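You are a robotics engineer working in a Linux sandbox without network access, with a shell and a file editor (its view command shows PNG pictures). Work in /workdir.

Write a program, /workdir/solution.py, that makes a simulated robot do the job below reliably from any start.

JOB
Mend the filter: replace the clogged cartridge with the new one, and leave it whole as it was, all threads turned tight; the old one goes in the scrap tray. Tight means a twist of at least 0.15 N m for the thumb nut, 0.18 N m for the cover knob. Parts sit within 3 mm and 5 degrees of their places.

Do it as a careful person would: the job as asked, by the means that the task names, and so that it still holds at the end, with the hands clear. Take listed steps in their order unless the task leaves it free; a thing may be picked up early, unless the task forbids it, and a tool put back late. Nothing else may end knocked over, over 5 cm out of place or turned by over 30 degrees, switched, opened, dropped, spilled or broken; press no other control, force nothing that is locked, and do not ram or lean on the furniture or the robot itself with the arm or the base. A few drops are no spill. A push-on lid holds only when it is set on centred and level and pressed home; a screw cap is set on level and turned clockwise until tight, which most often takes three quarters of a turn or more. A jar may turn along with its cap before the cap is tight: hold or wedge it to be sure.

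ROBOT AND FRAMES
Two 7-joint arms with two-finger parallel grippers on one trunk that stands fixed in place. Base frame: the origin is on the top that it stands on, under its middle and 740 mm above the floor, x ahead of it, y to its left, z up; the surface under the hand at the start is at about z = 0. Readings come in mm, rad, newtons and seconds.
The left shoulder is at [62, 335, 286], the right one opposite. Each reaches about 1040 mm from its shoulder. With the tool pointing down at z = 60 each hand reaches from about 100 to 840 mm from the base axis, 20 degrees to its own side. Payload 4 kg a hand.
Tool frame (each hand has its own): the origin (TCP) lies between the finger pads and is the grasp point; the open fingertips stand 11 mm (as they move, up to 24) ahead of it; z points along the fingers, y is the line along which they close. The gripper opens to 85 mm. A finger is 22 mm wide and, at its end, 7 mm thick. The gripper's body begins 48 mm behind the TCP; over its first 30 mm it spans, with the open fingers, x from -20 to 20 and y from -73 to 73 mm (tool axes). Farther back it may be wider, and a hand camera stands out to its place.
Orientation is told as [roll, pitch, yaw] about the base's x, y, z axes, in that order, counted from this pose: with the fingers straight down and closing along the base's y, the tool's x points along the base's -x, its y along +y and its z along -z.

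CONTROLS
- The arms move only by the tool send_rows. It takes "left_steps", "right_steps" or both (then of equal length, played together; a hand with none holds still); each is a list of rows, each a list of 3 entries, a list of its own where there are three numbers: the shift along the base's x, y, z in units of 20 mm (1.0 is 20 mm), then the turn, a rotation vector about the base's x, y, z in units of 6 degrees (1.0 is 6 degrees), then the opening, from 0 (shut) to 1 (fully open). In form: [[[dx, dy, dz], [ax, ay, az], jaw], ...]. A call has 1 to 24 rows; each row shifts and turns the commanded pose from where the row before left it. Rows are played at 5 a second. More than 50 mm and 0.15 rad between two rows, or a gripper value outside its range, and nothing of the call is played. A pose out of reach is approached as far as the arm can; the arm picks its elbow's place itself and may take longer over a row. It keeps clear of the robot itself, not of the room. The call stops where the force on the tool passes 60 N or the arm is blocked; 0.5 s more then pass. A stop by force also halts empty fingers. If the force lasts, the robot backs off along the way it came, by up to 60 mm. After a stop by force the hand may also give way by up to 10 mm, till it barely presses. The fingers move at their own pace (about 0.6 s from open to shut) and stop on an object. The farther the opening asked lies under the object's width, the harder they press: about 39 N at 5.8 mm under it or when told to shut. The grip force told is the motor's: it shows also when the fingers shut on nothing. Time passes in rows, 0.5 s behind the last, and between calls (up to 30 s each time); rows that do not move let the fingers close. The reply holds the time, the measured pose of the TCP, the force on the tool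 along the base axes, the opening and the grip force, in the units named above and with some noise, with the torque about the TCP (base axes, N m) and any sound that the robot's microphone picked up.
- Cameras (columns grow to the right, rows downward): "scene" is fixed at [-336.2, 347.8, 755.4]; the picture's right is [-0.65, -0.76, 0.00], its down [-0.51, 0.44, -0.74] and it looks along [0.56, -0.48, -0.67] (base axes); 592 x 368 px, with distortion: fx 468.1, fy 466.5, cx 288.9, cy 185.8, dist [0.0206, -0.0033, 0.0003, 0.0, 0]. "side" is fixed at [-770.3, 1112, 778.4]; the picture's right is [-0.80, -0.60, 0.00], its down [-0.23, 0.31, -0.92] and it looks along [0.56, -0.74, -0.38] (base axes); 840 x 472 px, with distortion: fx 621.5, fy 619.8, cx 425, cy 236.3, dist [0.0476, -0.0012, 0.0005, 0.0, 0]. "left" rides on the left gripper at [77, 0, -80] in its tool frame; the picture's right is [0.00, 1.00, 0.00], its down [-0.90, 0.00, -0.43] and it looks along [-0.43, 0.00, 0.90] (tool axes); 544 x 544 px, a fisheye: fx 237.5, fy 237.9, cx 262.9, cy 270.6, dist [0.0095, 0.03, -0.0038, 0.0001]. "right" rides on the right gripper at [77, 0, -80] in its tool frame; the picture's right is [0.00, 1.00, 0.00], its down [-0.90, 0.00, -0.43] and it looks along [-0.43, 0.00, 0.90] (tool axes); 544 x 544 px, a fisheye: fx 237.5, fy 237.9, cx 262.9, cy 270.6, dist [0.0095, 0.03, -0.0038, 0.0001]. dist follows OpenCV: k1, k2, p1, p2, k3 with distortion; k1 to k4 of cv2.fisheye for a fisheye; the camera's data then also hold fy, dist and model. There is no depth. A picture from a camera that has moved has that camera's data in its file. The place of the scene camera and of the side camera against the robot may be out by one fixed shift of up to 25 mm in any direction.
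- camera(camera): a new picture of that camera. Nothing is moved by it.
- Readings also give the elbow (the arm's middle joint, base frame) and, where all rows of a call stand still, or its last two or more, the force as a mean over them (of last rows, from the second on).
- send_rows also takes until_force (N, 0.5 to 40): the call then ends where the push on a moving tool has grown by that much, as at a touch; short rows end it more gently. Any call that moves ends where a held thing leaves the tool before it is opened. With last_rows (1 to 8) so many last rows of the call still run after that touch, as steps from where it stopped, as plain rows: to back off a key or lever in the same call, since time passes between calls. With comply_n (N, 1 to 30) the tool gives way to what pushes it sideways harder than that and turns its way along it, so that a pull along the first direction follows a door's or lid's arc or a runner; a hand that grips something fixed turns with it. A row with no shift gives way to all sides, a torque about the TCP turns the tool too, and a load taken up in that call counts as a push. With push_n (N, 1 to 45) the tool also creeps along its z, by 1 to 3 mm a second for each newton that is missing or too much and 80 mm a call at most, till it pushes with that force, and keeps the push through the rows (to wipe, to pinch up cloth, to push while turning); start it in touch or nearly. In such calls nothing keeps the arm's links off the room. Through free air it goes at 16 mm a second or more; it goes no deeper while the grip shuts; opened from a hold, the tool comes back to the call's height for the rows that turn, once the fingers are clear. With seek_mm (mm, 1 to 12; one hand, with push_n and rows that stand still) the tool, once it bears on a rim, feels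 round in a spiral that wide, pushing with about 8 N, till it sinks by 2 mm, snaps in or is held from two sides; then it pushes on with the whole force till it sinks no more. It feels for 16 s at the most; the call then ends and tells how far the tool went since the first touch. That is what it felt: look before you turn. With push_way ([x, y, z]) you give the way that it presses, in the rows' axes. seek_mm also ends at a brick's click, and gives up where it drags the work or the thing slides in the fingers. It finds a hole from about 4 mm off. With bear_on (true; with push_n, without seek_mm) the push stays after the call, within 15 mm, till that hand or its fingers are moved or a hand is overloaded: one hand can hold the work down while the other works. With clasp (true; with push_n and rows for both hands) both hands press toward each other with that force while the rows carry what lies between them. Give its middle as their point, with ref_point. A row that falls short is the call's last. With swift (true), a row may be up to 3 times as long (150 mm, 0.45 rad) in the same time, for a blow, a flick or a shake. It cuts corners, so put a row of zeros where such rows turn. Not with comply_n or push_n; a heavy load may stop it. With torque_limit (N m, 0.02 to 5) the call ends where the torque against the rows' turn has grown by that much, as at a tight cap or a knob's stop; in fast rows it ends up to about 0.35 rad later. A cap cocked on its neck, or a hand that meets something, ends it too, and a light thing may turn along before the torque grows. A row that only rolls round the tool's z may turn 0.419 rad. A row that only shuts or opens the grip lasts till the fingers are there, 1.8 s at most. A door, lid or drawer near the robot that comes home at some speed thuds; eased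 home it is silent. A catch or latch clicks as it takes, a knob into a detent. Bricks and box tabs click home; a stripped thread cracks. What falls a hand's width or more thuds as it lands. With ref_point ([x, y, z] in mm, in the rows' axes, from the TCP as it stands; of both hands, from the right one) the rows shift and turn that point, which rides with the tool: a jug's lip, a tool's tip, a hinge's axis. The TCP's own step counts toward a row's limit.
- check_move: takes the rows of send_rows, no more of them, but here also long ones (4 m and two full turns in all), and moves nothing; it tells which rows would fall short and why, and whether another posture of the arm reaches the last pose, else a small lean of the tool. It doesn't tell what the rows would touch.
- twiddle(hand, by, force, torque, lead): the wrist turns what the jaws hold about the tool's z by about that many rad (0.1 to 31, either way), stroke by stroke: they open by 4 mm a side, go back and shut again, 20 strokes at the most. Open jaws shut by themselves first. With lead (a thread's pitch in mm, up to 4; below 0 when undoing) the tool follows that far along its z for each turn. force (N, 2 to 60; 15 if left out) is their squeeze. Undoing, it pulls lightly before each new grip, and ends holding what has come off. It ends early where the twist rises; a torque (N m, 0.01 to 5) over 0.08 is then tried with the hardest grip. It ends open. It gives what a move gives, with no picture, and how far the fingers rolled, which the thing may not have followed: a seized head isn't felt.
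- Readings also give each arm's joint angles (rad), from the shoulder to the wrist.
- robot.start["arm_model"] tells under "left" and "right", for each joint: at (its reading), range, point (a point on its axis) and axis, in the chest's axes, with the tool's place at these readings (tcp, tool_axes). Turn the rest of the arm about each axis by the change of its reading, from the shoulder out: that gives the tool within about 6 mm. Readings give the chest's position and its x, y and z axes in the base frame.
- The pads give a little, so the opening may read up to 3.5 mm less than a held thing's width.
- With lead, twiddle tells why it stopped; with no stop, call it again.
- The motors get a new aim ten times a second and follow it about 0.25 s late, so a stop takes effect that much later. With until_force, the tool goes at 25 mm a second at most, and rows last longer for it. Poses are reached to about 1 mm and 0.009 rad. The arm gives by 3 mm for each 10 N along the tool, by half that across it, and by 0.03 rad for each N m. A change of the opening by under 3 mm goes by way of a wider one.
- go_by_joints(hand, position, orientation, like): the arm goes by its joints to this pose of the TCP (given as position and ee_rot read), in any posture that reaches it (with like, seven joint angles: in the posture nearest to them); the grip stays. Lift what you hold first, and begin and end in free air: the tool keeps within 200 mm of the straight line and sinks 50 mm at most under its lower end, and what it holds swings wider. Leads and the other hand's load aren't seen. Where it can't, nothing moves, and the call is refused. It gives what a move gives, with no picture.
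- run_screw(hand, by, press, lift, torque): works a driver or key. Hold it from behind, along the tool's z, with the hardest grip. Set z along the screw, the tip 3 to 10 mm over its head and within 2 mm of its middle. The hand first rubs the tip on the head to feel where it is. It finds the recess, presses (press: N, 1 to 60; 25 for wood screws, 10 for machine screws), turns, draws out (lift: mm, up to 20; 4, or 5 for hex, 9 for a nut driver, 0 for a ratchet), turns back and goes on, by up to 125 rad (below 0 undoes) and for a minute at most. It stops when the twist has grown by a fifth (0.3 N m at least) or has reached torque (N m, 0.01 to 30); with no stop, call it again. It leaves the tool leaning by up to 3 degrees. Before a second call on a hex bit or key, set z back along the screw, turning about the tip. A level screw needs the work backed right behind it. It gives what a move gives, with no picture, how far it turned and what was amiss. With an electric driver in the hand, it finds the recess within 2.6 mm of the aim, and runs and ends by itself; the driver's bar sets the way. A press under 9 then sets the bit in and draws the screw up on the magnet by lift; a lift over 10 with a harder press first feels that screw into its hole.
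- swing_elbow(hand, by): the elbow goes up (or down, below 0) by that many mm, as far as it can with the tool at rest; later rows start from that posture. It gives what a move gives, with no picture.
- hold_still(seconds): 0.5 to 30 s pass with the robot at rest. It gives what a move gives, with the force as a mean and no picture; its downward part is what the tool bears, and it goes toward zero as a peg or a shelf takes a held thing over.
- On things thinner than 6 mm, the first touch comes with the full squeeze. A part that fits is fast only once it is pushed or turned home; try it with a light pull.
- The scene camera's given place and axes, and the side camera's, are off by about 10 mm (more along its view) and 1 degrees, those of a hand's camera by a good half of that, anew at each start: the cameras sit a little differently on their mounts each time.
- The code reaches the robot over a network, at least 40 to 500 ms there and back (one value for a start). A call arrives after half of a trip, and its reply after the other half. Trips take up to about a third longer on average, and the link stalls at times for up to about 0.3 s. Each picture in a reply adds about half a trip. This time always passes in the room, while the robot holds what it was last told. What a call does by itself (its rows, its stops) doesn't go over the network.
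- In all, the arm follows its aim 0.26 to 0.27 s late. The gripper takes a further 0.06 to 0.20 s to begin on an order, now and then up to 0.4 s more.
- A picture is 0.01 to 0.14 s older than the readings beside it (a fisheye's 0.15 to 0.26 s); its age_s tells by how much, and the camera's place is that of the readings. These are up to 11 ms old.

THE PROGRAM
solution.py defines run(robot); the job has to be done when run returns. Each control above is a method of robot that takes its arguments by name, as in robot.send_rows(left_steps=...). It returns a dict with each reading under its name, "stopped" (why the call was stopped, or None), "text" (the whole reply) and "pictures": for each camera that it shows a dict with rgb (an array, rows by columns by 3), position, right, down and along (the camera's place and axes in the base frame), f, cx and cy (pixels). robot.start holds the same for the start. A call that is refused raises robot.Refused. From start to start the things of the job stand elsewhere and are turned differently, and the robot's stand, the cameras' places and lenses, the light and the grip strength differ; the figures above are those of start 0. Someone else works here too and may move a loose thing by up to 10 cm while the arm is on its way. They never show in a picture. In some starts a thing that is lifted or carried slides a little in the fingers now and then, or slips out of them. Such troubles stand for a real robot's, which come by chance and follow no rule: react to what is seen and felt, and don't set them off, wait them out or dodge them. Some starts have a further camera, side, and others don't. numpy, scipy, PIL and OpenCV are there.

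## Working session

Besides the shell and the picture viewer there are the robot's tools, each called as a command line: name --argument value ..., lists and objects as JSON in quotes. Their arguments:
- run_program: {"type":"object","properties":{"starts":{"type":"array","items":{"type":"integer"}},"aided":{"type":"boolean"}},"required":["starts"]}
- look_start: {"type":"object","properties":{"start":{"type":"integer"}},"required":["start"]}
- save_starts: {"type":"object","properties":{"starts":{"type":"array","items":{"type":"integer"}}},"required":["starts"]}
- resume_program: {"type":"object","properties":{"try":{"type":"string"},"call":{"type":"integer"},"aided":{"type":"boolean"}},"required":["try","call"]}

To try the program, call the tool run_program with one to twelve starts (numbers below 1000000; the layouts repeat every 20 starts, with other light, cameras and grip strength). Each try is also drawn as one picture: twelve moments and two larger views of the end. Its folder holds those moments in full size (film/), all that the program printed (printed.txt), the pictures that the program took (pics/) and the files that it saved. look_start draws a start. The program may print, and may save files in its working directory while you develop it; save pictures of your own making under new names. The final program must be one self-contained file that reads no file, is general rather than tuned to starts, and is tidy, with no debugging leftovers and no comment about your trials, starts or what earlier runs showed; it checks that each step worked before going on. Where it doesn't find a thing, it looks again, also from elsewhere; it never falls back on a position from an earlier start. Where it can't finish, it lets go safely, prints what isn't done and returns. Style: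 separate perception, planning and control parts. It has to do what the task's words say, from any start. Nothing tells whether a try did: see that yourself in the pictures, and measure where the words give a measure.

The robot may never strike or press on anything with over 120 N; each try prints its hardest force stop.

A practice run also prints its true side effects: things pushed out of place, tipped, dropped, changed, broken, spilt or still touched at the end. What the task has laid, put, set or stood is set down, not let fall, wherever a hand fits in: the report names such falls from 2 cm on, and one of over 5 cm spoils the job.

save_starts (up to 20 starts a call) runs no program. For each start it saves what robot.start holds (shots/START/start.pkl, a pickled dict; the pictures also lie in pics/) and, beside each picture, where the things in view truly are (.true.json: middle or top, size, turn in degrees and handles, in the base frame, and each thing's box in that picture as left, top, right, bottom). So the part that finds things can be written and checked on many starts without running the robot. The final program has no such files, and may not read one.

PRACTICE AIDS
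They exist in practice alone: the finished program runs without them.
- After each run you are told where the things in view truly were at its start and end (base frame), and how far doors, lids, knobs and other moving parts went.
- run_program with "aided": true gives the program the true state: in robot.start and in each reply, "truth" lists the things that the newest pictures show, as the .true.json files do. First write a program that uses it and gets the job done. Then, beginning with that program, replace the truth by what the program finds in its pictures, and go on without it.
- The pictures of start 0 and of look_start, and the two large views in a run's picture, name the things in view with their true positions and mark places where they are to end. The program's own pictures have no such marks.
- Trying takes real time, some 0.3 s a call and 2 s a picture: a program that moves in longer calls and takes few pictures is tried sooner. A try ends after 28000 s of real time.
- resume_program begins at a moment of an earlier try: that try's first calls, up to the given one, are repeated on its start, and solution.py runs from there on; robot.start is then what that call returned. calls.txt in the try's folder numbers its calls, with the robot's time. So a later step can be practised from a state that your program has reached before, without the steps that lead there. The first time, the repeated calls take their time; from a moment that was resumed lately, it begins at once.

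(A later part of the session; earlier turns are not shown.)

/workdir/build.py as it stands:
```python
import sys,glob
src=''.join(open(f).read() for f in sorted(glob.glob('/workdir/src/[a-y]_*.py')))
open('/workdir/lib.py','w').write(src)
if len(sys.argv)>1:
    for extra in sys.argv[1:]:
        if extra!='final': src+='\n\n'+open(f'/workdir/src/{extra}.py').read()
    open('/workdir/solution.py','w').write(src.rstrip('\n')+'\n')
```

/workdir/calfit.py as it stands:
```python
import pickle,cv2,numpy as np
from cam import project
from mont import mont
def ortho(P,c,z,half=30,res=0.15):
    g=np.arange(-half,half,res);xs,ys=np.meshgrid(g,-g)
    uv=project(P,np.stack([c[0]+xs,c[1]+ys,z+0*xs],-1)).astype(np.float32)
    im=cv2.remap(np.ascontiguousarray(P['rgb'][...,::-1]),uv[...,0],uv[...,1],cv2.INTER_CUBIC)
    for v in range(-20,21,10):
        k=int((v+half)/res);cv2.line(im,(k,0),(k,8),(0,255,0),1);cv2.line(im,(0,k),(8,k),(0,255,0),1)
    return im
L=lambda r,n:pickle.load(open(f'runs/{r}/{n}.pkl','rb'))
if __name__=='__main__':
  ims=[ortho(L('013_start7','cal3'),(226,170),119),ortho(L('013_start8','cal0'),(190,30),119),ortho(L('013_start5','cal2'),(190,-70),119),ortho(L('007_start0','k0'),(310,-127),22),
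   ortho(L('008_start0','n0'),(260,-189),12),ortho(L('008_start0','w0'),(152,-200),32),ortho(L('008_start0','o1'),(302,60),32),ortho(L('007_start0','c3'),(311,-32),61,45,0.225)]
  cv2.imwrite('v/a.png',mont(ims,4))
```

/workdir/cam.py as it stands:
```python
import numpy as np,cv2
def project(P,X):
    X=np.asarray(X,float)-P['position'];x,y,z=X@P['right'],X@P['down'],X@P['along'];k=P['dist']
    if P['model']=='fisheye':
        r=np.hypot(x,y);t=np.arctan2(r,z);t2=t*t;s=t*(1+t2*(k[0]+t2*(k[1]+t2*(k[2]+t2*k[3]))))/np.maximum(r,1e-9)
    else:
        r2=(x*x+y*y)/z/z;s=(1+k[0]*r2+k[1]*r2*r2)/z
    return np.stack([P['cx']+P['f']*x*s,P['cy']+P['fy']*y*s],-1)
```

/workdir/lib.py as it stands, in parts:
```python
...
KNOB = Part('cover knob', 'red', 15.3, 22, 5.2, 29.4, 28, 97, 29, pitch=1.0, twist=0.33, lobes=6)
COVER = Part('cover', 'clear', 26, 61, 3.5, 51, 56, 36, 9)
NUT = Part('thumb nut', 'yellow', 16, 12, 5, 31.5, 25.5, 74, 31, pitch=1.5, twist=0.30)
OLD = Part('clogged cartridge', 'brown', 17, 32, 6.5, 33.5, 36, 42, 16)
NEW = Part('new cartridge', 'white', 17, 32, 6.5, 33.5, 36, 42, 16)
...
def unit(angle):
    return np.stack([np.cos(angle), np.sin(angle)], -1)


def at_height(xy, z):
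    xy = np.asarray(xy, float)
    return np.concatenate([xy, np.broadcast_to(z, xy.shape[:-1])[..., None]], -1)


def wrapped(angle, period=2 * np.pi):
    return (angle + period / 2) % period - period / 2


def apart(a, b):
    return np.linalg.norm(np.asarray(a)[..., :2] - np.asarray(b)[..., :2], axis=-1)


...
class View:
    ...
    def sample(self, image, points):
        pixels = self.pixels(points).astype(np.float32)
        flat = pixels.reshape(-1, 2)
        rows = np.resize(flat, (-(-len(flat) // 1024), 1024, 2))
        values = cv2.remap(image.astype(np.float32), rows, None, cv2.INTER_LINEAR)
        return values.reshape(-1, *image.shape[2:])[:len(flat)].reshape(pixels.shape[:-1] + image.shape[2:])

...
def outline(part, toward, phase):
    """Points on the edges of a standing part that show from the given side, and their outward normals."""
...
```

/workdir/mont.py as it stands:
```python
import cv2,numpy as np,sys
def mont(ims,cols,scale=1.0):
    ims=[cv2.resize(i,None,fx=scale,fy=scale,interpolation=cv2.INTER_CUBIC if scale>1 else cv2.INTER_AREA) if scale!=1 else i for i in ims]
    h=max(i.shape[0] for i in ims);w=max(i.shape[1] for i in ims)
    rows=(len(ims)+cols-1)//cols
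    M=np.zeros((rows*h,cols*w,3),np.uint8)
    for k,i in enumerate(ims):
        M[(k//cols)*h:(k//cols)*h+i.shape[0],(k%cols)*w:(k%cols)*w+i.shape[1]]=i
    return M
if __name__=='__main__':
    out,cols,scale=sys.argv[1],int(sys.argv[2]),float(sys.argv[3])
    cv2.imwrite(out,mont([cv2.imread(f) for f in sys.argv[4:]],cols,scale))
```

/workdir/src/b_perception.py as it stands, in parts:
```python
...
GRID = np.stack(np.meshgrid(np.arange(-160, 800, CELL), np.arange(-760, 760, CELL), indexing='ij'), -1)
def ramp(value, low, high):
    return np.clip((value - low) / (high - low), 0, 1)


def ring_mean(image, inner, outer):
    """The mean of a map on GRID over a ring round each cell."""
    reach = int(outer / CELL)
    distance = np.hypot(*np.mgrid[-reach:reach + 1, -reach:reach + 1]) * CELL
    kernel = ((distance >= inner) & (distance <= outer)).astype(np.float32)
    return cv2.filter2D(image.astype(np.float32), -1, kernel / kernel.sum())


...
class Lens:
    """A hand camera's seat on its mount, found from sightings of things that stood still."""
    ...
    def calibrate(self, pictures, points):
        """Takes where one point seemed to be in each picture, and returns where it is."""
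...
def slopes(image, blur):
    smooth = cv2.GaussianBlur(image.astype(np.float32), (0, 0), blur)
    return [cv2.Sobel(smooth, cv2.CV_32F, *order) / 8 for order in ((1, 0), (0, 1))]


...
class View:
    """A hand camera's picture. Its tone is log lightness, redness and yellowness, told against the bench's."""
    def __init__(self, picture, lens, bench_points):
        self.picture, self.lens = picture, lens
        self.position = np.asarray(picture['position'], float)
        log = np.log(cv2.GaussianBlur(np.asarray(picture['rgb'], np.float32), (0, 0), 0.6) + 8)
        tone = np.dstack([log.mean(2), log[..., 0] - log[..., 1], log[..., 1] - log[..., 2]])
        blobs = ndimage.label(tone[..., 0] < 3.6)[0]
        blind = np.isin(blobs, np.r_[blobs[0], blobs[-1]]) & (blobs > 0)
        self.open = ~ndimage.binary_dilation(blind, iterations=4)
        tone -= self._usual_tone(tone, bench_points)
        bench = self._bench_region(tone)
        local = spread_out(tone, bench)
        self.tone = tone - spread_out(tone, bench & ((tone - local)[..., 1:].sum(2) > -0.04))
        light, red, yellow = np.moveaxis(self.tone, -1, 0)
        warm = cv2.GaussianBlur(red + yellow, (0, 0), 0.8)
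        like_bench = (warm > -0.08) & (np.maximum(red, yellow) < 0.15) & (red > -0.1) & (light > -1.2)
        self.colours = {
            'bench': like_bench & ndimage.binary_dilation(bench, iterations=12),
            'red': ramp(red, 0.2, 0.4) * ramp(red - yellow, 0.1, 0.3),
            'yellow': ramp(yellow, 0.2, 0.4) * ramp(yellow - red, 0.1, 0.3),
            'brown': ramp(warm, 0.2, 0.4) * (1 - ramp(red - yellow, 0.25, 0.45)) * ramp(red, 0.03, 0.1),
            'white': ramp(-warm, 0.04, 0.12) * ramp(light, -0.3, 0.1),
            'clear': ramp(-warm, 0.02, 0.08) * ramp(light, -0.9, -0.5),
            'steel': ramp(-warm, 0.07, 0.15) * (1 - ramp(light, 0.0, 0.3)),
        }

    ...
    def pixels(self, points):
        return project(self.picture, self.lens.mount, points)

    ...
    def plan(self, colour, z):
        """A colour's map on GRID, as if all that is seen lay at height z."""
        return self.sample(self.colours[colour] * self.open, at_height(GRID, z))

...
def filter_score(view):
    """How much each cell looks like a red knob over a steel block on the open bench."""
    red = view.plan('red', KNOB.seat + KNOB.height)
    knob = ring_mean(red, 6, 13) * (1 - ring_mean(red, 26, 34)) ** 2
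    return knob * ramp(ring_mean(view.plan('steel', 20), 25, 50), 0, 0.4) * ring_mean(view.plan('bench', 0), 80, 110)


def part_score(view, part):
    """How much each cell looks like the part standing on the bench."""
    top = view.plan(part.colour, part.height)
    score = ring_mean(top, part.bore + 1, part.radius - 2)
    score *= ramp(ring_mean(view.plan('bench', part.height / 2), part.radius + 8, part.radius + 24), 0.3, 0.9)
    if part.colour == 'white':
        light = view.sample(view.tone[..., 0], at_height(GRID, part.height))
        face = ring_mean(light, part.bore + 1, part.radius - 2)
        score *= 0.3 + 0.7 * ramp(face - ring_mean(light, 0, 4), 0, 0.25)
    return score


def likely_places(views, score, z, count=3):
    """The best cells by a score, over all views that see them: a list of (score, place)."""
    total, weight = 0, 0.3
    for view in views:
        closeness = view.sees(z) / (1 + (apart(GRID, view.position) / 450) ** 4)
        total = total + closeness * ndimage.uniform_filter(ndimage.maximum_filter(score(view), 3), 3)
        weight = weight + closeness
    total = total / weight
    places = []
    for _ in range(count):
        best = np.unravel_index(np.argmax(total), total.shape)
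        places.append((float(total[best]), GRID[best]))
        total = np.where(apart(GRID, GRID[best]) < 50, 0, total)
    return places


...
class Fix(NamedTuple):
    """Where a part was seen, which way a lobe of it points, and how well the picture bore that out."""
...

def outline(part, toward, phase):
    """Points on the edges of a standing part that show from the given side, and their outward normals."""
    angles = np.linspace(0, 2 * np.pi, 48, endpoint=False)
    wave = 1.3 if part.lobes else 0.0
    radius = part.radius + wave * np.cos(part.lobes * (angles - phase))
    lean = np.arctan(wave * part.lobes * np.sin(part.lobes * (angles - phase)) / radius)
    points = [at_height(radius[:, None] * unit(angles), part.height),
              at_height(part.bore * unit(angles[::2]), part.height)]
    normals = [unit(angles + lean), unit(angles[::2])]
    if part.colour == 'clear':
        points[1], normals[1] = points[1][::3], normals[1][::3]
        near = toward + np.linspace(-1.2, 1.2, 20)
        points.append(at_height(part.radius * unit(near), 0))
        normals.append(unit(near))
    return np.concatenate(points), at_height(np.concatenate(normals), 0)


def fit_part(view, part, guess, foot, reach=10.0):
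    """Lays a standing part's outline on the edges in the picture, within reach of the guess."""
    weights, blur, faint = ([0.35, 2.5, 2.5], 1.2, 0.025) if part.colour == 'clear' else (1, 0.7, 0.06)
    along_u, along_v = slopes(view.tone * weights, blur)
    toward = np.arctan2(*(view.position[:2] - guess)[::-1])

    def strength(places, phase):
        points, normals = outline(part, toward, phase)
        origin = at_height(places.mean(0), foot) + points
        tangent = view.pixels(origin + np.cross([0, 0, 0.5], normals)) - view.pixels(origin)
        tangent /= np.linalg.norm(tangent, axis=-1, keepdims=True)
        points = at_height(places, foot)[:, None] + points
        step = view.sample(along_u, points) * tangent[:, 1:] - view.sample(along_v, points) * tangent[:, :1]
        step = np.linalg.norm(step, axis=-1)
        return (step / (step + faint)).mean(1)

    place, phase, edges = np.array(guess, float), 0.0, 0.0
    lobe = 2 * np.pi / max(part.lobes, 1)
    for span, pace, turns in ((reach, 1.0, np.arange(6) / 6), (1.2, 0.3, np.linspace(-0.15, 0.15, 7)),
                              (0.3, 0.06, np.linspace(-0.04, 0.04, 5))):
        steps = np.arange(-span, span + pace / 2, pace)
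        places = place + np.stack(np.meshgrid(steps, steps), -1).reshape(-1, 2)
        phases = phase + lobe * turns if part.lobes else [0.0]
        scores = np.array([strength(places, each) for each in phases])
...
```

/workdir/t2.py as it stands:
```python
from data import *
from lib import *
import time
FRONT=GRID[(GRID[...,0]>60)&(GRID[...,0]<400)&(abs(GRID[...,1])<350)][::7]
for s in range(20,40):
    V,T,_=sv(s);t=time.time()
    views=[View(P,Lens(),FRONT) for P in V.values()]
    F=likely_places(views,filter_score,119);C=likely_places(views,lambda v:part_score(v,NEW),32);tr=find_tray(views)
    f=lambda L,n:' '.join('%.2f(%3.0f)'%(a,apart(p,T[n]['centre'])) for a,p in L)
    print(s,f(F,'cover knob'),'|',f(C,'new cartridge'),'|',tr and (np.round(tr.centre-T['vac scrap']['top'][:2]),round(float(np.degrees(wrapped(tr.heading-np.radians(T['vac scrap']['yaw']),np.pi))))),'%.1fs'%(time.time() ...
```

View /workdir/v/a.png

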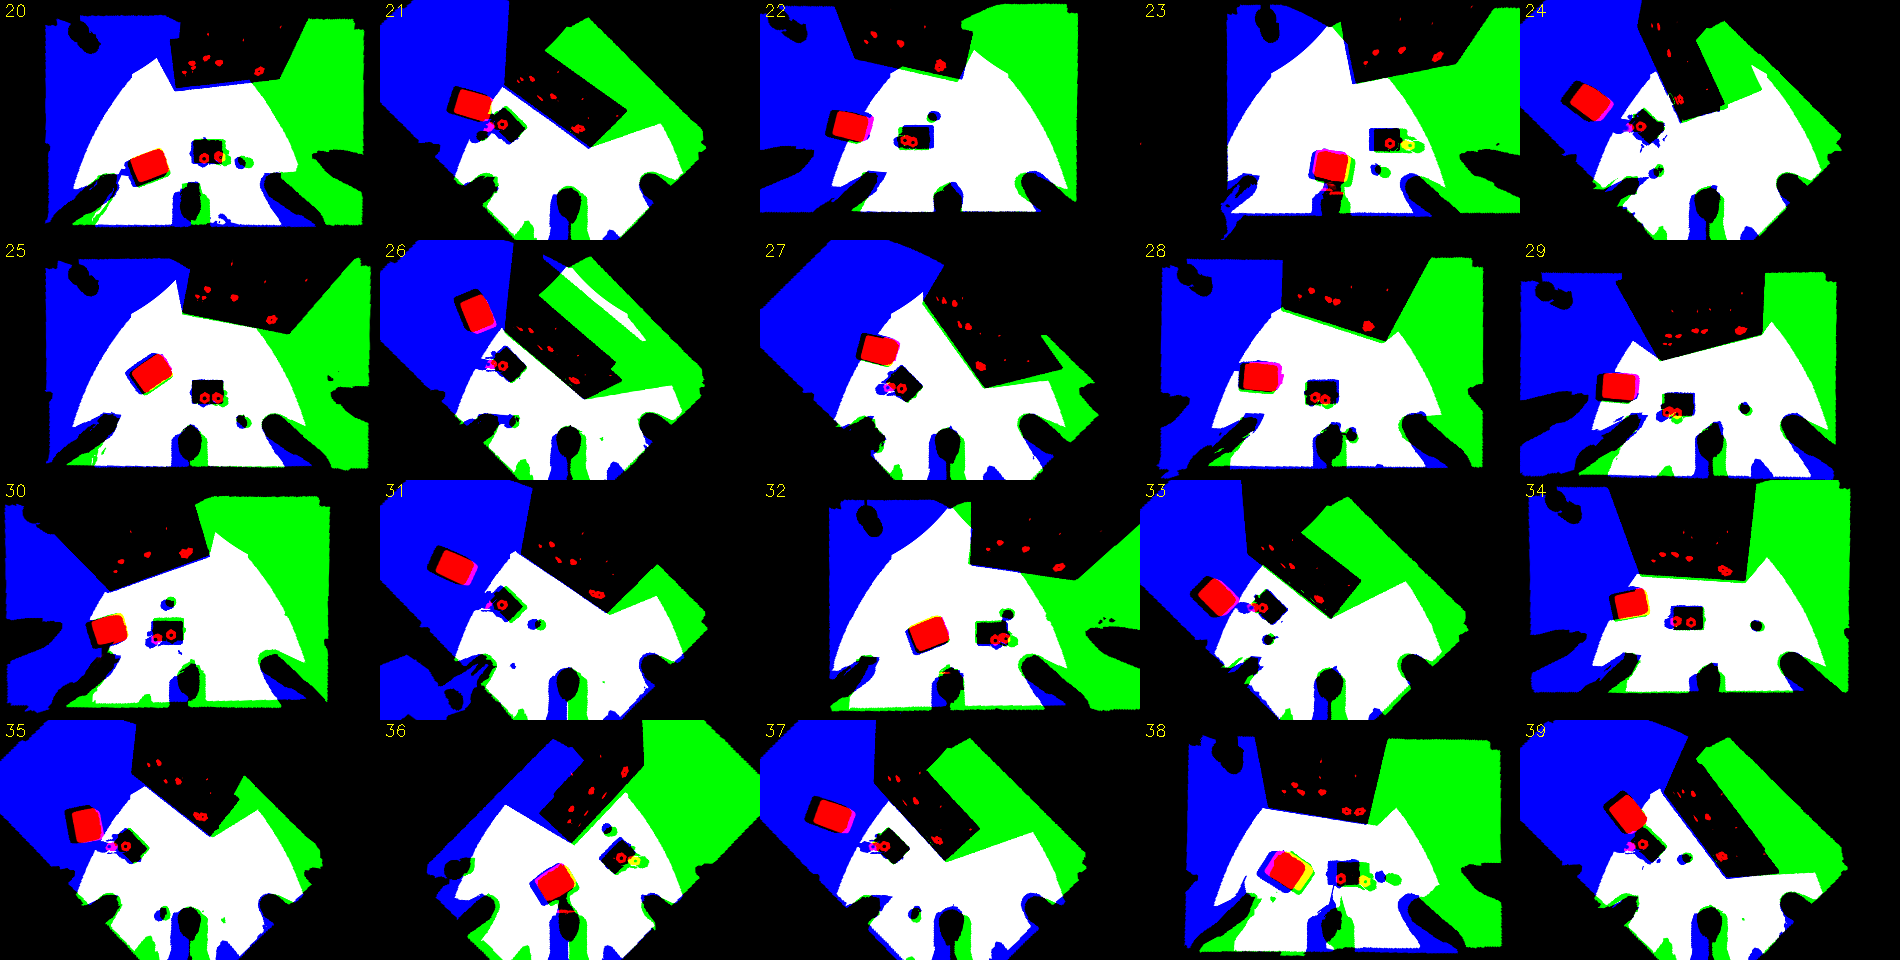

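```bash
cd /workdir && python3 - <<'EOF'
s=open('src/b_perception.py').read()
s=s.replace("""            'bench': like_bench & ndimage.binary_dilation(bench, iterations=12),
""","""            'plain': like_bench,
            'bench': like_bench & ndimage.binary_dilation(bench, iterations=12),
""")
s=s.replace("ring_mean(view.plan('bench', part.height / 2)","ring_mean(view.plan('plain', part.height / 2)")
s=s.replace("""    return knob * ramp(ring_mean(view.plan('steel', 20), 25, 50), 0, 0.4) * ring_mean(view.plan('bench', 0), 80, 110)""",
"""    block = ramp(ring_mean(view.plan('steel', 20), 25, 50), 0, 0.4)
    return knob * block * ramp(ring_mean(view.plan('plain', 0), 80, 110), 0.25, 0.75)""")
s=s.replace("ndimage.maximum_filter(score(view), 3), 3)","ndimage.maximum_filter(score(view), 5), 3)")
open('src/b_perception.py','w').write(s)
EOF
python3 build.py; python3 t2.py | cut -c1-72
cat > t5.py <<'EOF'
from lib import *
from calfit import L
import time
np.set_printoptions(precision=2,suppress=True)
FRONT=GRID[(GRID[...,0]>60)&(GRID[...,0]<400)&(abs(GRID[...,1])<350)][::7]
for s,c in ((5,(190,-70)),(7,(226,170)),(8,(190,30))):
    lens=Lens();Ps=[L(f'013_start{s}',f'cal{i}') for i in range(6)];vs=[View(P,lens,FRONT) for P in Ps]
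    t=time.time();fx=[fit_part(v,KNOB,np.array(c,float),97,14) for v in vs];print(time.time()-t)
    for f in fx:print(f.place-c,'%.1f %.2f %.2f'%(np.degrees(wrapped(f.phase,np.pi/3)),f.edges,f.colour))
    p=lens.calibrate(Ps,[at_height(f.place,119) for f in fx]);print('cal',p-c,lens.mount*[1,1,1,57,57,57])
    print(np.array([fit_part(v,KNOB,p,97,3).place-p for v in vs]).T)
lens=Lens()
for r,n,part,c,foot in (('007_start0','k0',KNOB,(310,-127),0),('008_start0','n0',NUT,(260,-189),0),('008_start0','w0',NEW,(152,-200),0),('008_start0','o1',OLD,(302,60),0),('007_start0','c3',COVER,(311,-32),0),('007_start0','c4',COVER,(311,-32),0),('007_start0','c0',COVER,(190,-70),36),('007_start0','n0',NUT,(190,-70),74),
  ('007_start0','k_hand',KNOB,0,0),('008_start0','n_hand',NUT,0,0),('008_start0','w_hand',NEW,0,0),('008_start0','o_hand',OLD,0,0),('007_start0','c2',COVER,0,0)):
    P=L(r,n);v=View(P,lens,FRONT)
    if c==0:c=P['tcp'][:2];foot=P['tcp'][2]-part.grip
    f=fit_part(v,part,np.array(c,float),foot);print(n,part.name,f.place-c,'%.1f %.2f %.2f'%(np.degrees(wrapped(f.phase,np.pi/3)),f.edges,f.colour),end=' ')
    if foot==0:print([('%.2f'%a,int(apart(p,c))) for a,p in likely_places([v],lambda v:part_score(v,part),part.height)],end='')
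    print()
EOF
python3 t5.py
```

```text
20 0.86(  8) 0.32(328) 0.07(310) | 0.82(  5) 0.24(369) 0.17(310) | (arra
21 0.78(  4) 0.15(264) 0.07( 76) | 0.66(  4) 0.19(619) 0.18(429) | (arra
22 0.76(  8) 0.31(284) 0.25(262) | 0.68(  5) 0.24(184) 0.16(355) | (arra
23 0.81(  4) 0.23(313) 0.09(298) | 0.76(  6) 0.28(361) 0.17(328) | (arra
24 0.76( 12) 0.19(158) 0.05( 38) | 0.85(  7) 0.26(218) 0.19(446) | (arra
25 0.86(  6) 0.34(329) 0.08(335) | 0.82(  3) 0.24(456) 0.17(389) | (arra
26 0.79(  5) 0.09(248) 0.03(296) | 0.82(  8) 0.16(479) 0.15(640) | (arra
27 0.85(  3) 0.19(253) 0.09(300) | 0.67(  6) 0.16(308) 0.16(753) | (arra
28 0.85(  3) 0.36(292) 0.09(260) | 0.74(  2) 0.20(389) 0.16(547) | (arra
29 0.82( 11) 0.20(370) 0.06(327) | 0.86(  3) 0.17(360) 0.17(301) | (arra
30 0.82(  7) 0.32(293) 0.06(268) | 0.87(  6) 0.21(239) 0.17( 83) | (arra
31 0.74( 11) 0.24(326) 0.06(260) | 0.86( 11) 0.18(400) 0.17(280) | (arra
32 0.84(  6) 0.27(309) 0.07(299) | 0.81(  7) 0.23(233) 0.16(193) | (arra
33 0.78(  4) 0.15(213) 0.06(167) | 0.85(  5) 0.18(267) 0.16(156) | (arra
34 0.85(  9) 0.29(222) 0.07(176) | 0.86( 11) 0.20(197) 0.14(287) | (arra
35 0.81( 12) 0.30(287) 0.08(272) | 0.84(  6) 0.23(360) 0.18(367) | (arra
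36 0.85( 10) 0.20(281) 0.05(242) | 0.86(  8) 0.18(141) 0.13(536) | (arra
37 0.83( 12) 0.16(197) 0.05(173) | 0.83( 12) 0.19(414) 0.19(252) | (arra
38 0.60(  3) 0.38(214) 0.10( 53) | 0.62(  7) 0.19(212) 0.19(500) | (arra
39 0.79(  4) 0.12(270) 0.12( 57) | 0.87(  4) 0.17(403) 0.17(343) | (arra
0.9638848304748535
[2.3  1.94] 0.0 0.81 1.00
[-1.82  1.42] 0.0 0.80 1.00
[-1.64  1.18] -3.0 0.77 1.00
[1.52 2.06] -3.0 0.74 1.00
[ 2.   -2.64] 0.0 0.77 1.00
[ 1.42 -2.76] 0.0 0.82 1.00
cal [ 0.02 -0.53] [1.47 1.23 3.73 0.72 0.34 0.12]
[[-0.06 -0.12  0.36  0.36 -1.18 -0.24]
 [ 0.42 -0.12  0.12 -1.06 -0.42  0.  ]]
0.8947033882141113
[-4.42 -2.36] 15.8 0.83 1.00
[ 1.7  -5.24] 16.0 0.82 1.00
[ 1.82 -4.3 ] 10.0 0.78 1.00
[-3.4  -2.94] 15.8 0.77 1.00
[0.06 3.  ] 15.8 0.78 1.00
[-0.3   3.82] 15.2 0.82 1.00
cal [ 0.71 -0.83] [ 2.1  -0.21 -0.13  0.64  0.59  0.63]
[[ 0.   -0.18  0.12 -0.3   0.18 -0.06]
 [-0.18  0.    0.24 -1.12  0.12  0.12]]
0.8457272052764893
[-1.3  -0.36] 0.0 0.80 1.00
[ 1.7  -2.42] 1.2 0.77 1.00
[ 3.36 -2.24] -1.2 0.76 1.00
[-2.42 -3.48] 0.0 0.78 1.00
[-3.42  2.24] -1.8 0.76 1.00
[-1.64  1.  ] 0.0 0.79 1.00
cal [-0.07 -0.25] [ 0.95 -3.64  6.05 -0.67  0.02  0.02]
[[-0.12  0.06  0.12  0.12 -0.36 -0.36]
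 [ 0.12 -0.7  -0.24 -0.6   0.06  0.  ]]
k0 cover knob [0.18 2.94] 18.8 0.78 1.00 [('0.76', 6), ('0.10', 321), ('0.01', 371)]
n0 thumb nut [0.06 3.82] 0.0 0.81 1.00 [('0.77', 8), ('0.06', 256), ('0.02', 43)]
w0 new cartridge [0.06 3.94] 0.0 0.69 1.00 [('0.77', 4), ('0.27', 266), ('0.27', 291)]
o1 clogged cartridge [0.06 2.42] 0.0 0.75 1.00 [('0.77', 7), ('0.18', 168), ('0.10', 208)]
c3 cover [0.58 3.12] 0.0 0.55 1.00 [('0.72', 321), ('0.67', 5), ('0.55', 413)]
c4 cover [0.7 2. ] 0.0 0.59 1.00 [('0.77', 6), ('0.64', 341), ('0.57', 354)]
c0 cover [1.48 2.76] 0.0 0.66 0.50 
n0 thumb nut [-0.12  4.52] 0.0 0.71 0.88 
k_hand cover knob [-0.7   7.88] 20.0 0.79 1.00 
n_hand thumb nut [-1.58 10.96] 0.0 0.78 1.00 
w_hand new cartridge [-0.06  5.48] 0.0 0.65 0.86 
o_hand clogged cartridge [-0.94  7.94] 0.0 0.63 1.00 
c2 cover [-0.18  4.06] 0.0 0.67 0.74 
```

```bash
cd /workdir && cat > t6.py <<'EOF'
from lib import *
from calfit import L
from mont import mont
FRONT=GRID[(GRID[...,0]>60)&(GRID[...,0]<400)&(abs(GRID[...,1])<350)][::7]
def show(v,part,f,foot,half=24,res=0.12):
    g=np.arange(-half,half,res);xs,ys=np.meshgrid(g,-g)
    im=v.sample(v.picture['rgb'][...,::-1],at_height(np.dstack([xs,ys])+f.place,foot+part.height)).astype(np.uint8).copy()
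    for p in outline(part,0,f.phase)[0]:
        if p[2]>0: cv2.circle(im,(int((p[0]+half)/res),int((half-p[1])/res)),1,(255,255,0),-1)
    return im
if __name__=='__main__':
  ims=[]
  for s,c in ((5,(190,-70)),(7,(226,170))):
    for i in (0,2,3,4):
        v=View(L(f'013_start{s}',f'cal{i}'),Lens(),FRONT);f=fit_part(v,KNOB,np.array(c,float),97);ims.append(show(v,KNOB,f,97))
  for r,n,part,c,foot in (('008_start0','n0',NUT,(260,-189),0),('008_start0','w0',NEW,(152,-200),0),('008_start0','o1',OLD,(302,60),0),('007_start0','c3',COVER,(311,-32),0)):
    v=View(L(r,n),Lens(),FRONT);f=fit_part(v,part,np.array(c,float),foot);ims.append(show(v,part,f,foot,*((36,0.18) if part is COVER else ())))
  cv2.imwrite('v/a.png',mont(ims,4))
EOF
python3 t6.py
```

```text
(no output)
```

View /workdir/v/a.png

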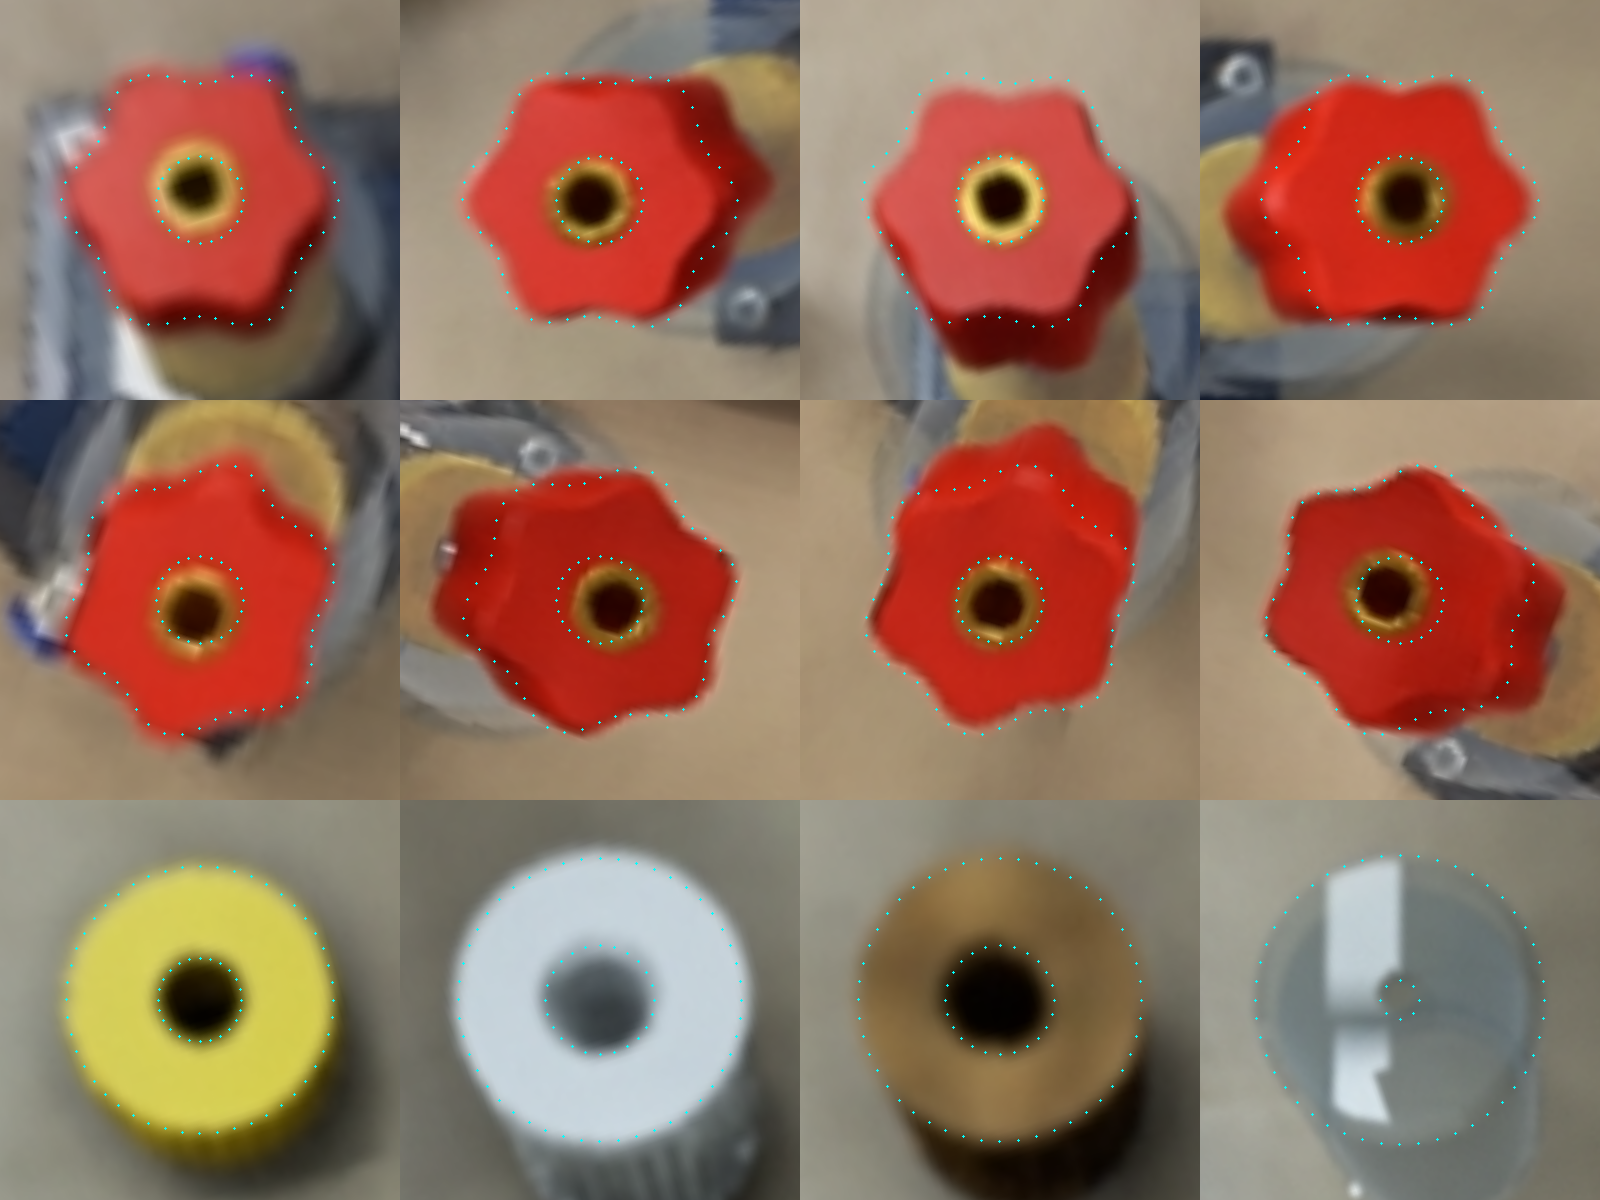

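```bash
cd /workdir && python3 - <<'EOF'
s=open('src/b_perception.py').read()
a=s.index('def outline(part');
s=s[:a]+'''def outline(part, toward, phase):
    """Points on the edges of a standing part that show from one side, their normals and their ring's number."""
    angles = np.linspace(0, 2 * np.pi, 48, endpoint=False)
    wave = 1.3 if part.lobes else 0.0
    radius = part.radius + wave * np.cos(part.lobes * (angles - phase))
    lean = np.arctan(wave * part.lobes * np.sin(part.lobes * (angles - phase)) / radius)
    rings = [(radius[:, None] * unit(angles), part.height, angles + lean)]
    if part.colour == 'clear':
        near = toward + np.linspace(-1.3, 1.3, 24)
        rings.append((part.radius * unit(near), 0, near))
    else:
        rings.append((part.bore * unit(angles[::2]), part.height, angles[::2]))
    return (np.concatenate([at_height(xy, z) for xy, z, _ in rings]),
            at_height(unit(np.concatenate([facing for *_, facing in rings])), 0),
            np.repeat([0, 1], [len(facing) for *_, facing in rings]))


class EdgeFit:
    """Lays the outline of a part that stands with its foot at a given height on the edges in a view."""
    CHANNELS = {'red': ([[0], [1], [-1]], 0.6, 0.06), 'clear': (np.diag([0.35, 2.5, 2.5]), 1.2, 0.025)}

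    def __init__(self, view, part, foot):
        mix, blur, self.faint = self.CHANNELS.get(part.colour, (np.eye(3), 0.6, 0.06))
        self.view, self.part, self.foot = view, part, foot
        self.slopes = np.dstack(slopes(view.tone @ mix, blur))

    def outline(self, place, phase):
        return outline(self.part, np.arctan2(*(self.view.position[:2] - place)[::-1]), phase)

    def steps(self, place, phase, shifts):
        """The strength of the edge at each outline point, for each of the shifts of the points."""
        points, normals, _ = self.outline(place, phase)
        points = points + at_height(place, self.foot)
        tangent = self.view.pixels(points + np.cross([0, 0, 0.5], normals)) - self.view.pixels(points)
        tangent /= np.linalg.norm(tangent, axis=-1, keepdims=True)
        along_u, along_v = np.split(self.view.sample(self.slopes, points + shifts), 2, axis=-1)
        return np.linalg.norm(along_u * tangent[:, 1:] - along_v * tangent[:, :1], axis=-1)

    def match(self, place, phase, shifts):
        steps = self.steps(place, phase, at_height(shifts, 0)[:, None])
        return (steps / (steps + self.faint)).mean(1)

    def search(self, guess, reach):
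        steps = np.arange(-reach, reach + 0.5)
        shifts = np.stack(np.meshgrid(steps, steps), -1).reshape(-1, 2)
        phases = np.radians(np.arange(0, 60, 7.5)) if self.part.lobes else [0.0]
        scores = np.array([self.match(guess, phase, shifts) for phase in phases])
        which, where = np.unravel_index(np.argmax(scores), scores.shape)
        return guess + shifts[where], phases[which]

    def refine(self, place, phase):
        """Least squares on the nearest edge across each outline point; each ring's size is left free."""
        across = np.linspace(-2.4, 2.4, 25)
        for _ in range(4):
            points, normals, ring = self.outline(place, phase)
            steps = self.steps(place, phase, across[:, None, None] * normals)
            peak = np.maximum(steps - 0.7 * steps.max(0), 0)
            offset = across @ peak / (peak.sum(0) + 1e-9)
            weight = steps.max(0) / (steps.max(0) + 2 * self.faint) * (np.abs(offset) < 2)
            weight *= np.where(ring == 0, 0.3, 1) if self.part.lobes else 1
            turn = points[:, 0] * normals[:, 1] - points[:, 1] * normals[:, 0]
            model = np.c_[normals[:, :2], turn / 10, ring == 0, ring == 1]
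            if self.part.colour == 'clear':
                model[:, 3] += model[:, 4]
                model[:, 4] = 0
            change = np.zeros(5)
            for tolerance in (2.0, 0.8, 0.5, 0.4):
                trust = weight / (1 + ((offset - model @ change) / tolerance) ** 2)
                change = np.linalg.solve(model.T * trust @ model + 0.02 * np.eye(5), model.T * trust @ offset)
            place, phase = place + change[:2], phase + change[2] / 10
        return place, phase


def fit_part(view, part, guess, foot, reach=10):
    """Where a standing part is, within reach of the guess."""
    fit = EdgeFit(view, part, foot)
    place, phase = fit.refine(*fit.search(np.array(guess[:2], float), reach))
    face = place + (part.radius + part.bore) / 2 * unit(np.linspace(0, 2 * np.pi, 24))
    colour = view.sample(view.colours[part.colour], at_height(face, foot + part.height)).mean()
    return Fix(place, phase, float(fit.match(place, phase, np.zeros((1, 2)))[0]), float(colour))

'''
open('src/b_perception.py','w').write(s)
EOF
python3 build.py; python3 t5.py; python3 t6.py
```

```text
0.44768810272216797
[2.23 3.3 ] 1.4 0.76 1.00
[-3.37  0.8 ] -1.2 0.73 1.00
[-2.52  0.94] 0.0 0.70 1.00
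[1.78 2.04] -0.6 0.69 1.00
[ 2.33 -2.62] 0.1 0.68 1.00
[ 3.29 -2.48] -1.3 0.72 1.00
cal [ 0.03 -0.71] [ 1.62 -1.42 -3.94  0.33  0.38  0.05]
[[ 0.29 -0.1   0.4   0.02 -0.16 -0.11]
 [ 0.09 -0.22  0.06  0.22 -0.09  0.13]]
0.4483683109283447
[-4.92 -4.1 ] 15.6 0.76 1.00
[ 2.24 -5.24] 15.7 0.75 1.00
[ 2.28 -4.52] 15.8 0.70 1.00
[-3.71 -3.22] 15.2 0.67 1.00
[-0.45  3.43] 15.9 0.71 1.00
[-1.01  4.03] 14.8 0.76 1.00
cal [ 0.65 -0.78] [2.39 1.67 1.59 1.49 0.47 0.47]
[[-0.19 -0.45 -0.11 -0.28  0.18 -0.21]
 [-0.66  0.03  0.31 -0.98  0.1   0.17]]
0.4057729244232178
[-2.   -2.22] -1.3 0.69 1.00
[ 3.5  -3.08] 0.2 0.64 1.00
[ 4.54 -2.67] -1.3 0.63 1.00
[-2.04 -3.08] -0.1 0.66 1.00
[-2.34  1.87] -0.3 0.63 1.00
[-1.79  2.03] 0.3 0.71 1.00
cal [ 0.74 -0.41] [ 0.1  -4.18 -0.36 -0.42  0.46  0.07]
[[-0.01 -0.13  0.57 -0.93 -0.28 -0.1 ]
 [ 0.18 -0.13 -0.03 -0.1  -0.35 -0.19]]
k0 cover knob [0.34 3.16] 21.0 0.71 1.00 [('0.76', 6), ('0.10', 321), ('0.01', 371)]
n0 thumb nut [0.11 3.84] -0.0 0.81 1.00 [('0.77', 8), ('0.06', 256), ('0.02', 43)]
w0 new cartridge [0.06 3.94] 0.0 0.69 1.00 [('0.77', 4), ('0.27', 266), ('0.27', 291)]
o1 clogged cartridge [-0.2   2.33] -0.0 0.75 1.00 [('0.77', 7), ('0.18', 168), ('0.10', 208)]
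c3 cover [0.58 2.45] 0.0 0.54 1.00 [('0.72', 321), ('0.67', 5), ('0.55', 413)]
c4 cover [0.55 0.82] 0.0 0.59 1.00 [('0.77', 6), ('0.64', 341), ('0.57', 354)]
c0 cover [1.46 2.06] 0.0 0.66 0.48 
n0 thumb nut [-0.03  4.24] 0.0 0.71 0.88 
k_hand cover knob [-0.43  7.8 ] 22.1 0.64 1.00 
n_hand thumb nut [-1.71 11.15] -0.0 0.78 1.00 
w_hand new cartridge [-0.04  5.13] -0.0 0.64 0.85 
o_hand clogged cartridge [-1.25  8.78] 0.0 0.62 1.00 
c2 cover [-0.36  5.1 ] 0.0 0.61 0.72 
```

View /workdir/v/a.png

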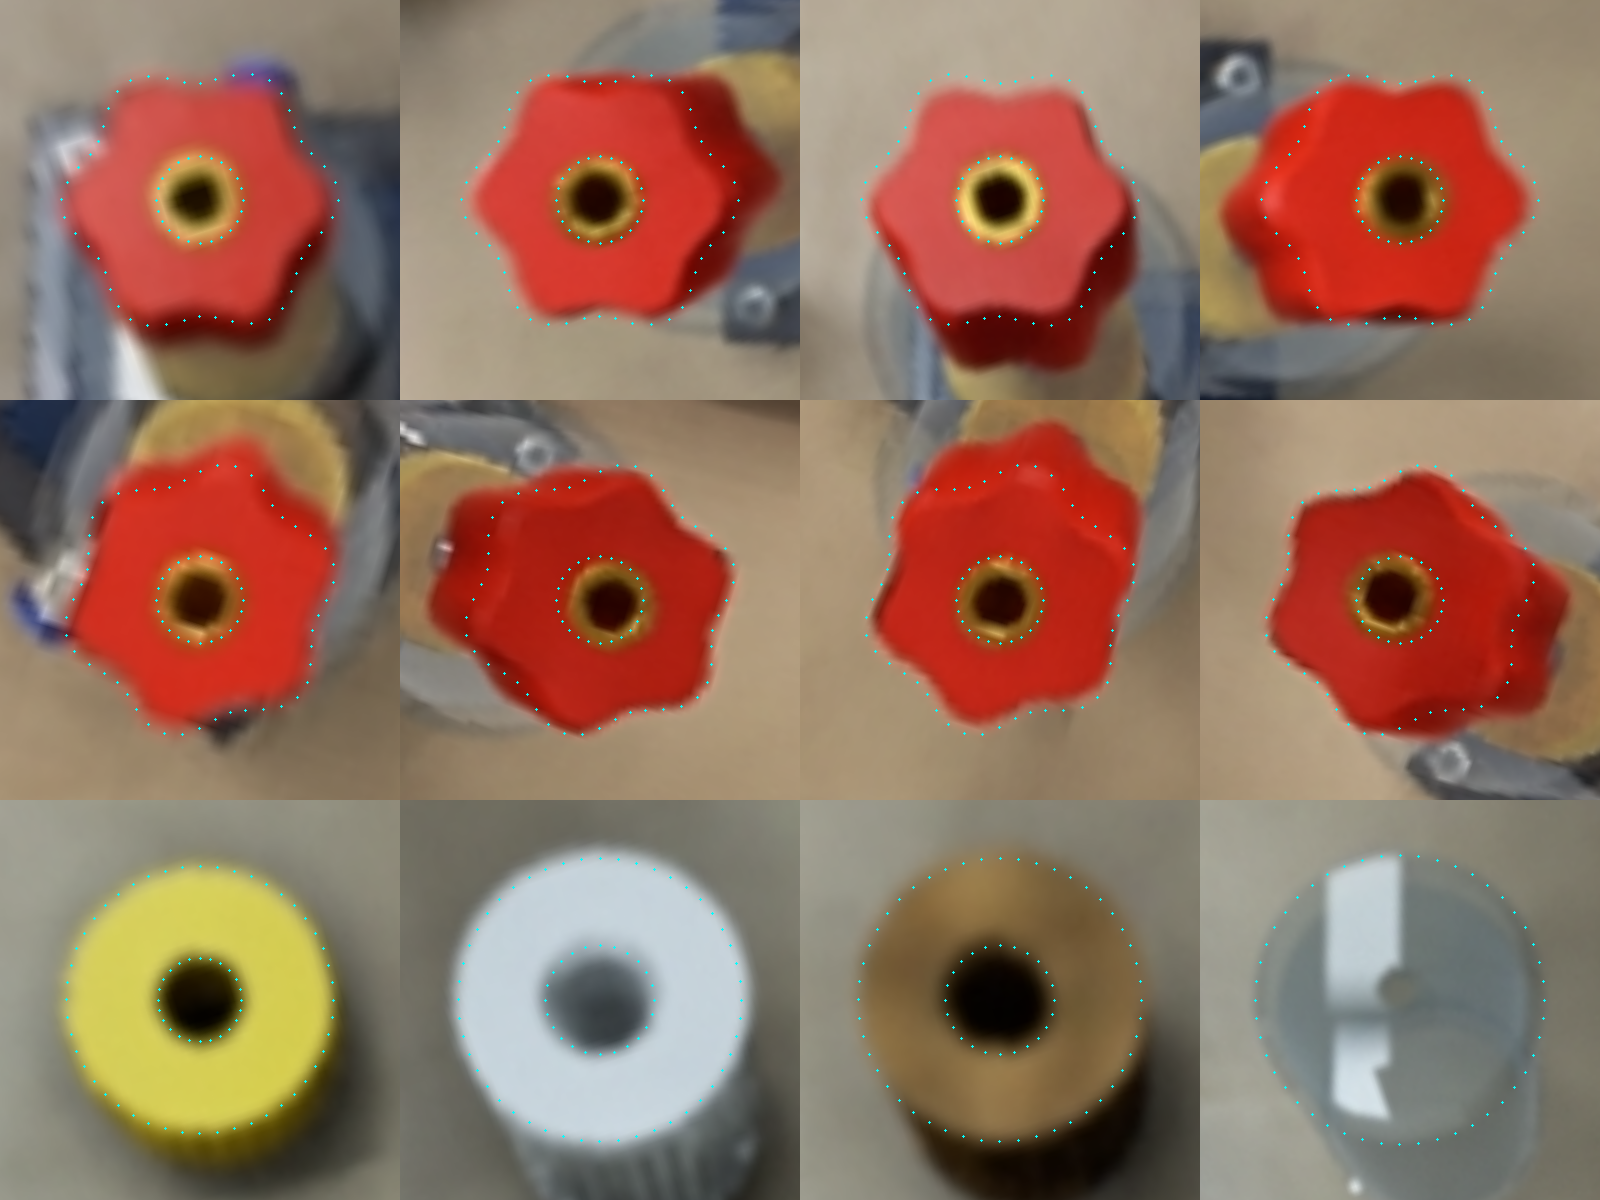

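```bash
cd /workdir && sed -i 's/np.where(ring == 0, 0.3, 1) if self.part.lobes/np.where(ring == 0, 0.03, 1) if self.part.lobes/; s/0.02 \* np.eye(5)/0.005 * np.eye(5)/' src/b_perception.py && python3 build.py && python3 t5.py | head -30; grep -h "fall short" -r runs/013_start7/printed.txt | head -5; tail -5 runs/012_start0/calls.txt | cut -c1-300; grep -rh "stopped\|TXT" runs/01[012]_start0/printed.txt | sort | uniq | head -20 | cut -c1-330
```

```text
0.6459901332855225
[2.23 3.42] 1.4 0.75 1.00
[-3.45  0.76] -1.1 0.73 1.00
[-2.81  0.9 ] 0.8 0.69 1.00
[1.76 2.12] -0.8 0.69 1.00
[ 2.61 -2.52] 1.1 0.67 1.00
[ 3.45 -2.46] -1.3 0.72 1.00
cal [ 0.03 -0.71] [ 1.63 -1.59 -3.63  0.31  0.38  0.06]
[[ 0.29 -0.03  0.12  0.05 -0.12 -0.09]
 [ 0.1  -0.22 -0.09  0.07 -0.05  0.13]]
0.7508182525634766
[-4.96 -4.21] 15.6 0.75 1.00
[ 2.95 -5.21] 15.9 0.75 1.00
[ 2.61 -4.31] 15.1 0.70 1.00
[-3.76 -3.37] 14.9 0.67 1.00
[-0.56  3.49] 16.1 0.72 1.00
[-1.61  4.35] 15.2 0.74 1.00
cal [ 0.69 -0.61] [ 2.33  0.98 -0.58  1.43  0.47  0.45]
[[-0.11 -0.14  0.18 -0.4   0.3   0.09]
 [-0.32 -0.15  0.27 -0.98  0.05  0.09]]
0.8091990947723389
[-1.99 -2.3 ] -0.8 0.69 1.00
[ 3.84 -3.13] 0.2 0.64 1.00
[ 6.63 -3.29] 2.6 0.55 1.00
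[-2.2  -3.02] 0.0 0.66 1.00
[-2.51  1.65] -0.2 0.65 1.00
[-1.81  2.04] 0.2 0.71 1.00
cal [ 0.87 -0.49] [-0.34 -4.76 -0.69 -0.55  0.6   0.11]
[[-0.   -0.12  2.23 -0.96 -0.77 -0.11]
 [ 0.21 -0.13 -0.88  0.9  -0.63 -0.13]]
['stopped', 'text', 'right hand would fall short', 'truth', 'pictures'] right hand would fall short: row 1, 2, 3 (row 1: the arm would meet the other arm; short by 24.0 mm and 0.052 rad; no clear posture reaches the last pose from here)
['stopped', 'text', 'right hand would fall short', 'truth', 'pictures'] right hand would fall short: row 1, 2, 3 (row 1: the arm would meet the other arm; short by 85.0 mm and 0.419 rad; no clear posture reaches the last pose from here; it does with the tool turned by [0.262, 0.035, 0.0] rad about the base axes)
['stopped', 'text', 'left hand would fall short', 'truth', 'pictures'] left hand would fall short: row 2, 3 (row 2: the arm would meet the robot's body; short by 70.0 mm and 0.0 rad; no clear posture reaches the last pose from here; it does with the tool turned by [0.367, -0.367, 0.0] rad about the base axes)
['stopped', 'text', 'left hand would fall short', 'truth', 'pictures'] left hand would fall short: row 1, 2, 3 (row 1: the arm would meet the robot's body; short by 82.0 mm and 0.017 rad; no clear posture reaches the last pose from here)
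375 706.5 s send_rows
376 706.6 s camera
377 708.0 s send_rows
378 709.2 s send_rows
379 709.4 s camera
   TXT ["left joints allow a turn about the tool's z of: [2.094, -5.934]", 'stopped in row 18 (left hand): the torque grew by the amount asked; the commanded pose is now the measured one']
   TXT ["left joints allow a turn about the tool's z of: [4.189, -3.84]", 'the left tool went since the first touch: [-4.2, -1.4, -5.0]', 'stopped in row 3 (left hand): it sank and bears again, or is held from two sides; the commanded pose is now the measured one']
 touch t=556 192.3 -69.7 108.6 | -0.002 0.004 1.881 F 0.1 0.1 0.1 Tz 0.0 w 52.6 31.6  stopped in row 5 (left hand): the force on the tool changed by as much as was asked; the commanded pose now li
 touch t=560 191.6 -69.3 108.3 | 0.002 -0.004 1.89 F -1.5 0.9 1.2 Tz 0.01 w 51.9 31.7  stopped in row 5 (left hand): the force on the tool changed by as much as was asked; the commanded pose now li
 touch t=564 190.1 -70.3 107.5 | 0.001 -0.003 1.881 F 0.1 0.3 -0.9 Tz 0.01 w 51.9 31.6  stopped in row 6 (left hand): the force on the tool changed by as much as was asked; the commanded pose now li
 touch t=569 189.1 -69.3 94 | -0.004 0.005 1.881 F 0.2 0.5 0.4 Tz -0.01 w 51.9 31.6  stopped in row 15 (left hand): the force on the tool changed by as much as was asked; the commanded pose now l
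 touch t=584 193.9 -70.7 138 | 0 0 1.885 F -0.6 0.5 0.1 Tz 0.02 w 34.0 38.9  stopped in row 10 (left hand): the force on the tool changed
 touch t=590 191 -68.9 136.5 | 0 -0.002 1.883 F 0 0.3 0.4 Tz 0.0 w 34.0 38.8  stopped in row 11 (left hand): the force on the tool changed
slow t=528 190.3 -69.9 99.9 | -0.005 0 -0.203 F 1.9 0.6 0.7 Tz -0.07 w 30.9 38.0  stopped in row 18 (left hand): the torque grew by the amount asked; the commanded pose is now the measured one
slow t=692 189.1 -69.4 128.3 | -0.005 0.002 -0.415 F -0.7 -1 0.8 Tz -0.12 w 33.9 38.5  stopped in row 7 (left hand): the torque grew by the amount 
sought t=598 189.6 -68.1 132.4 | 0.003 0.003 1.883 F -0.24 0.3 6.61 Tz 0.02 w 34.0 38.9  stopped in row 3 (left hand): it sank and bears again, or is
```

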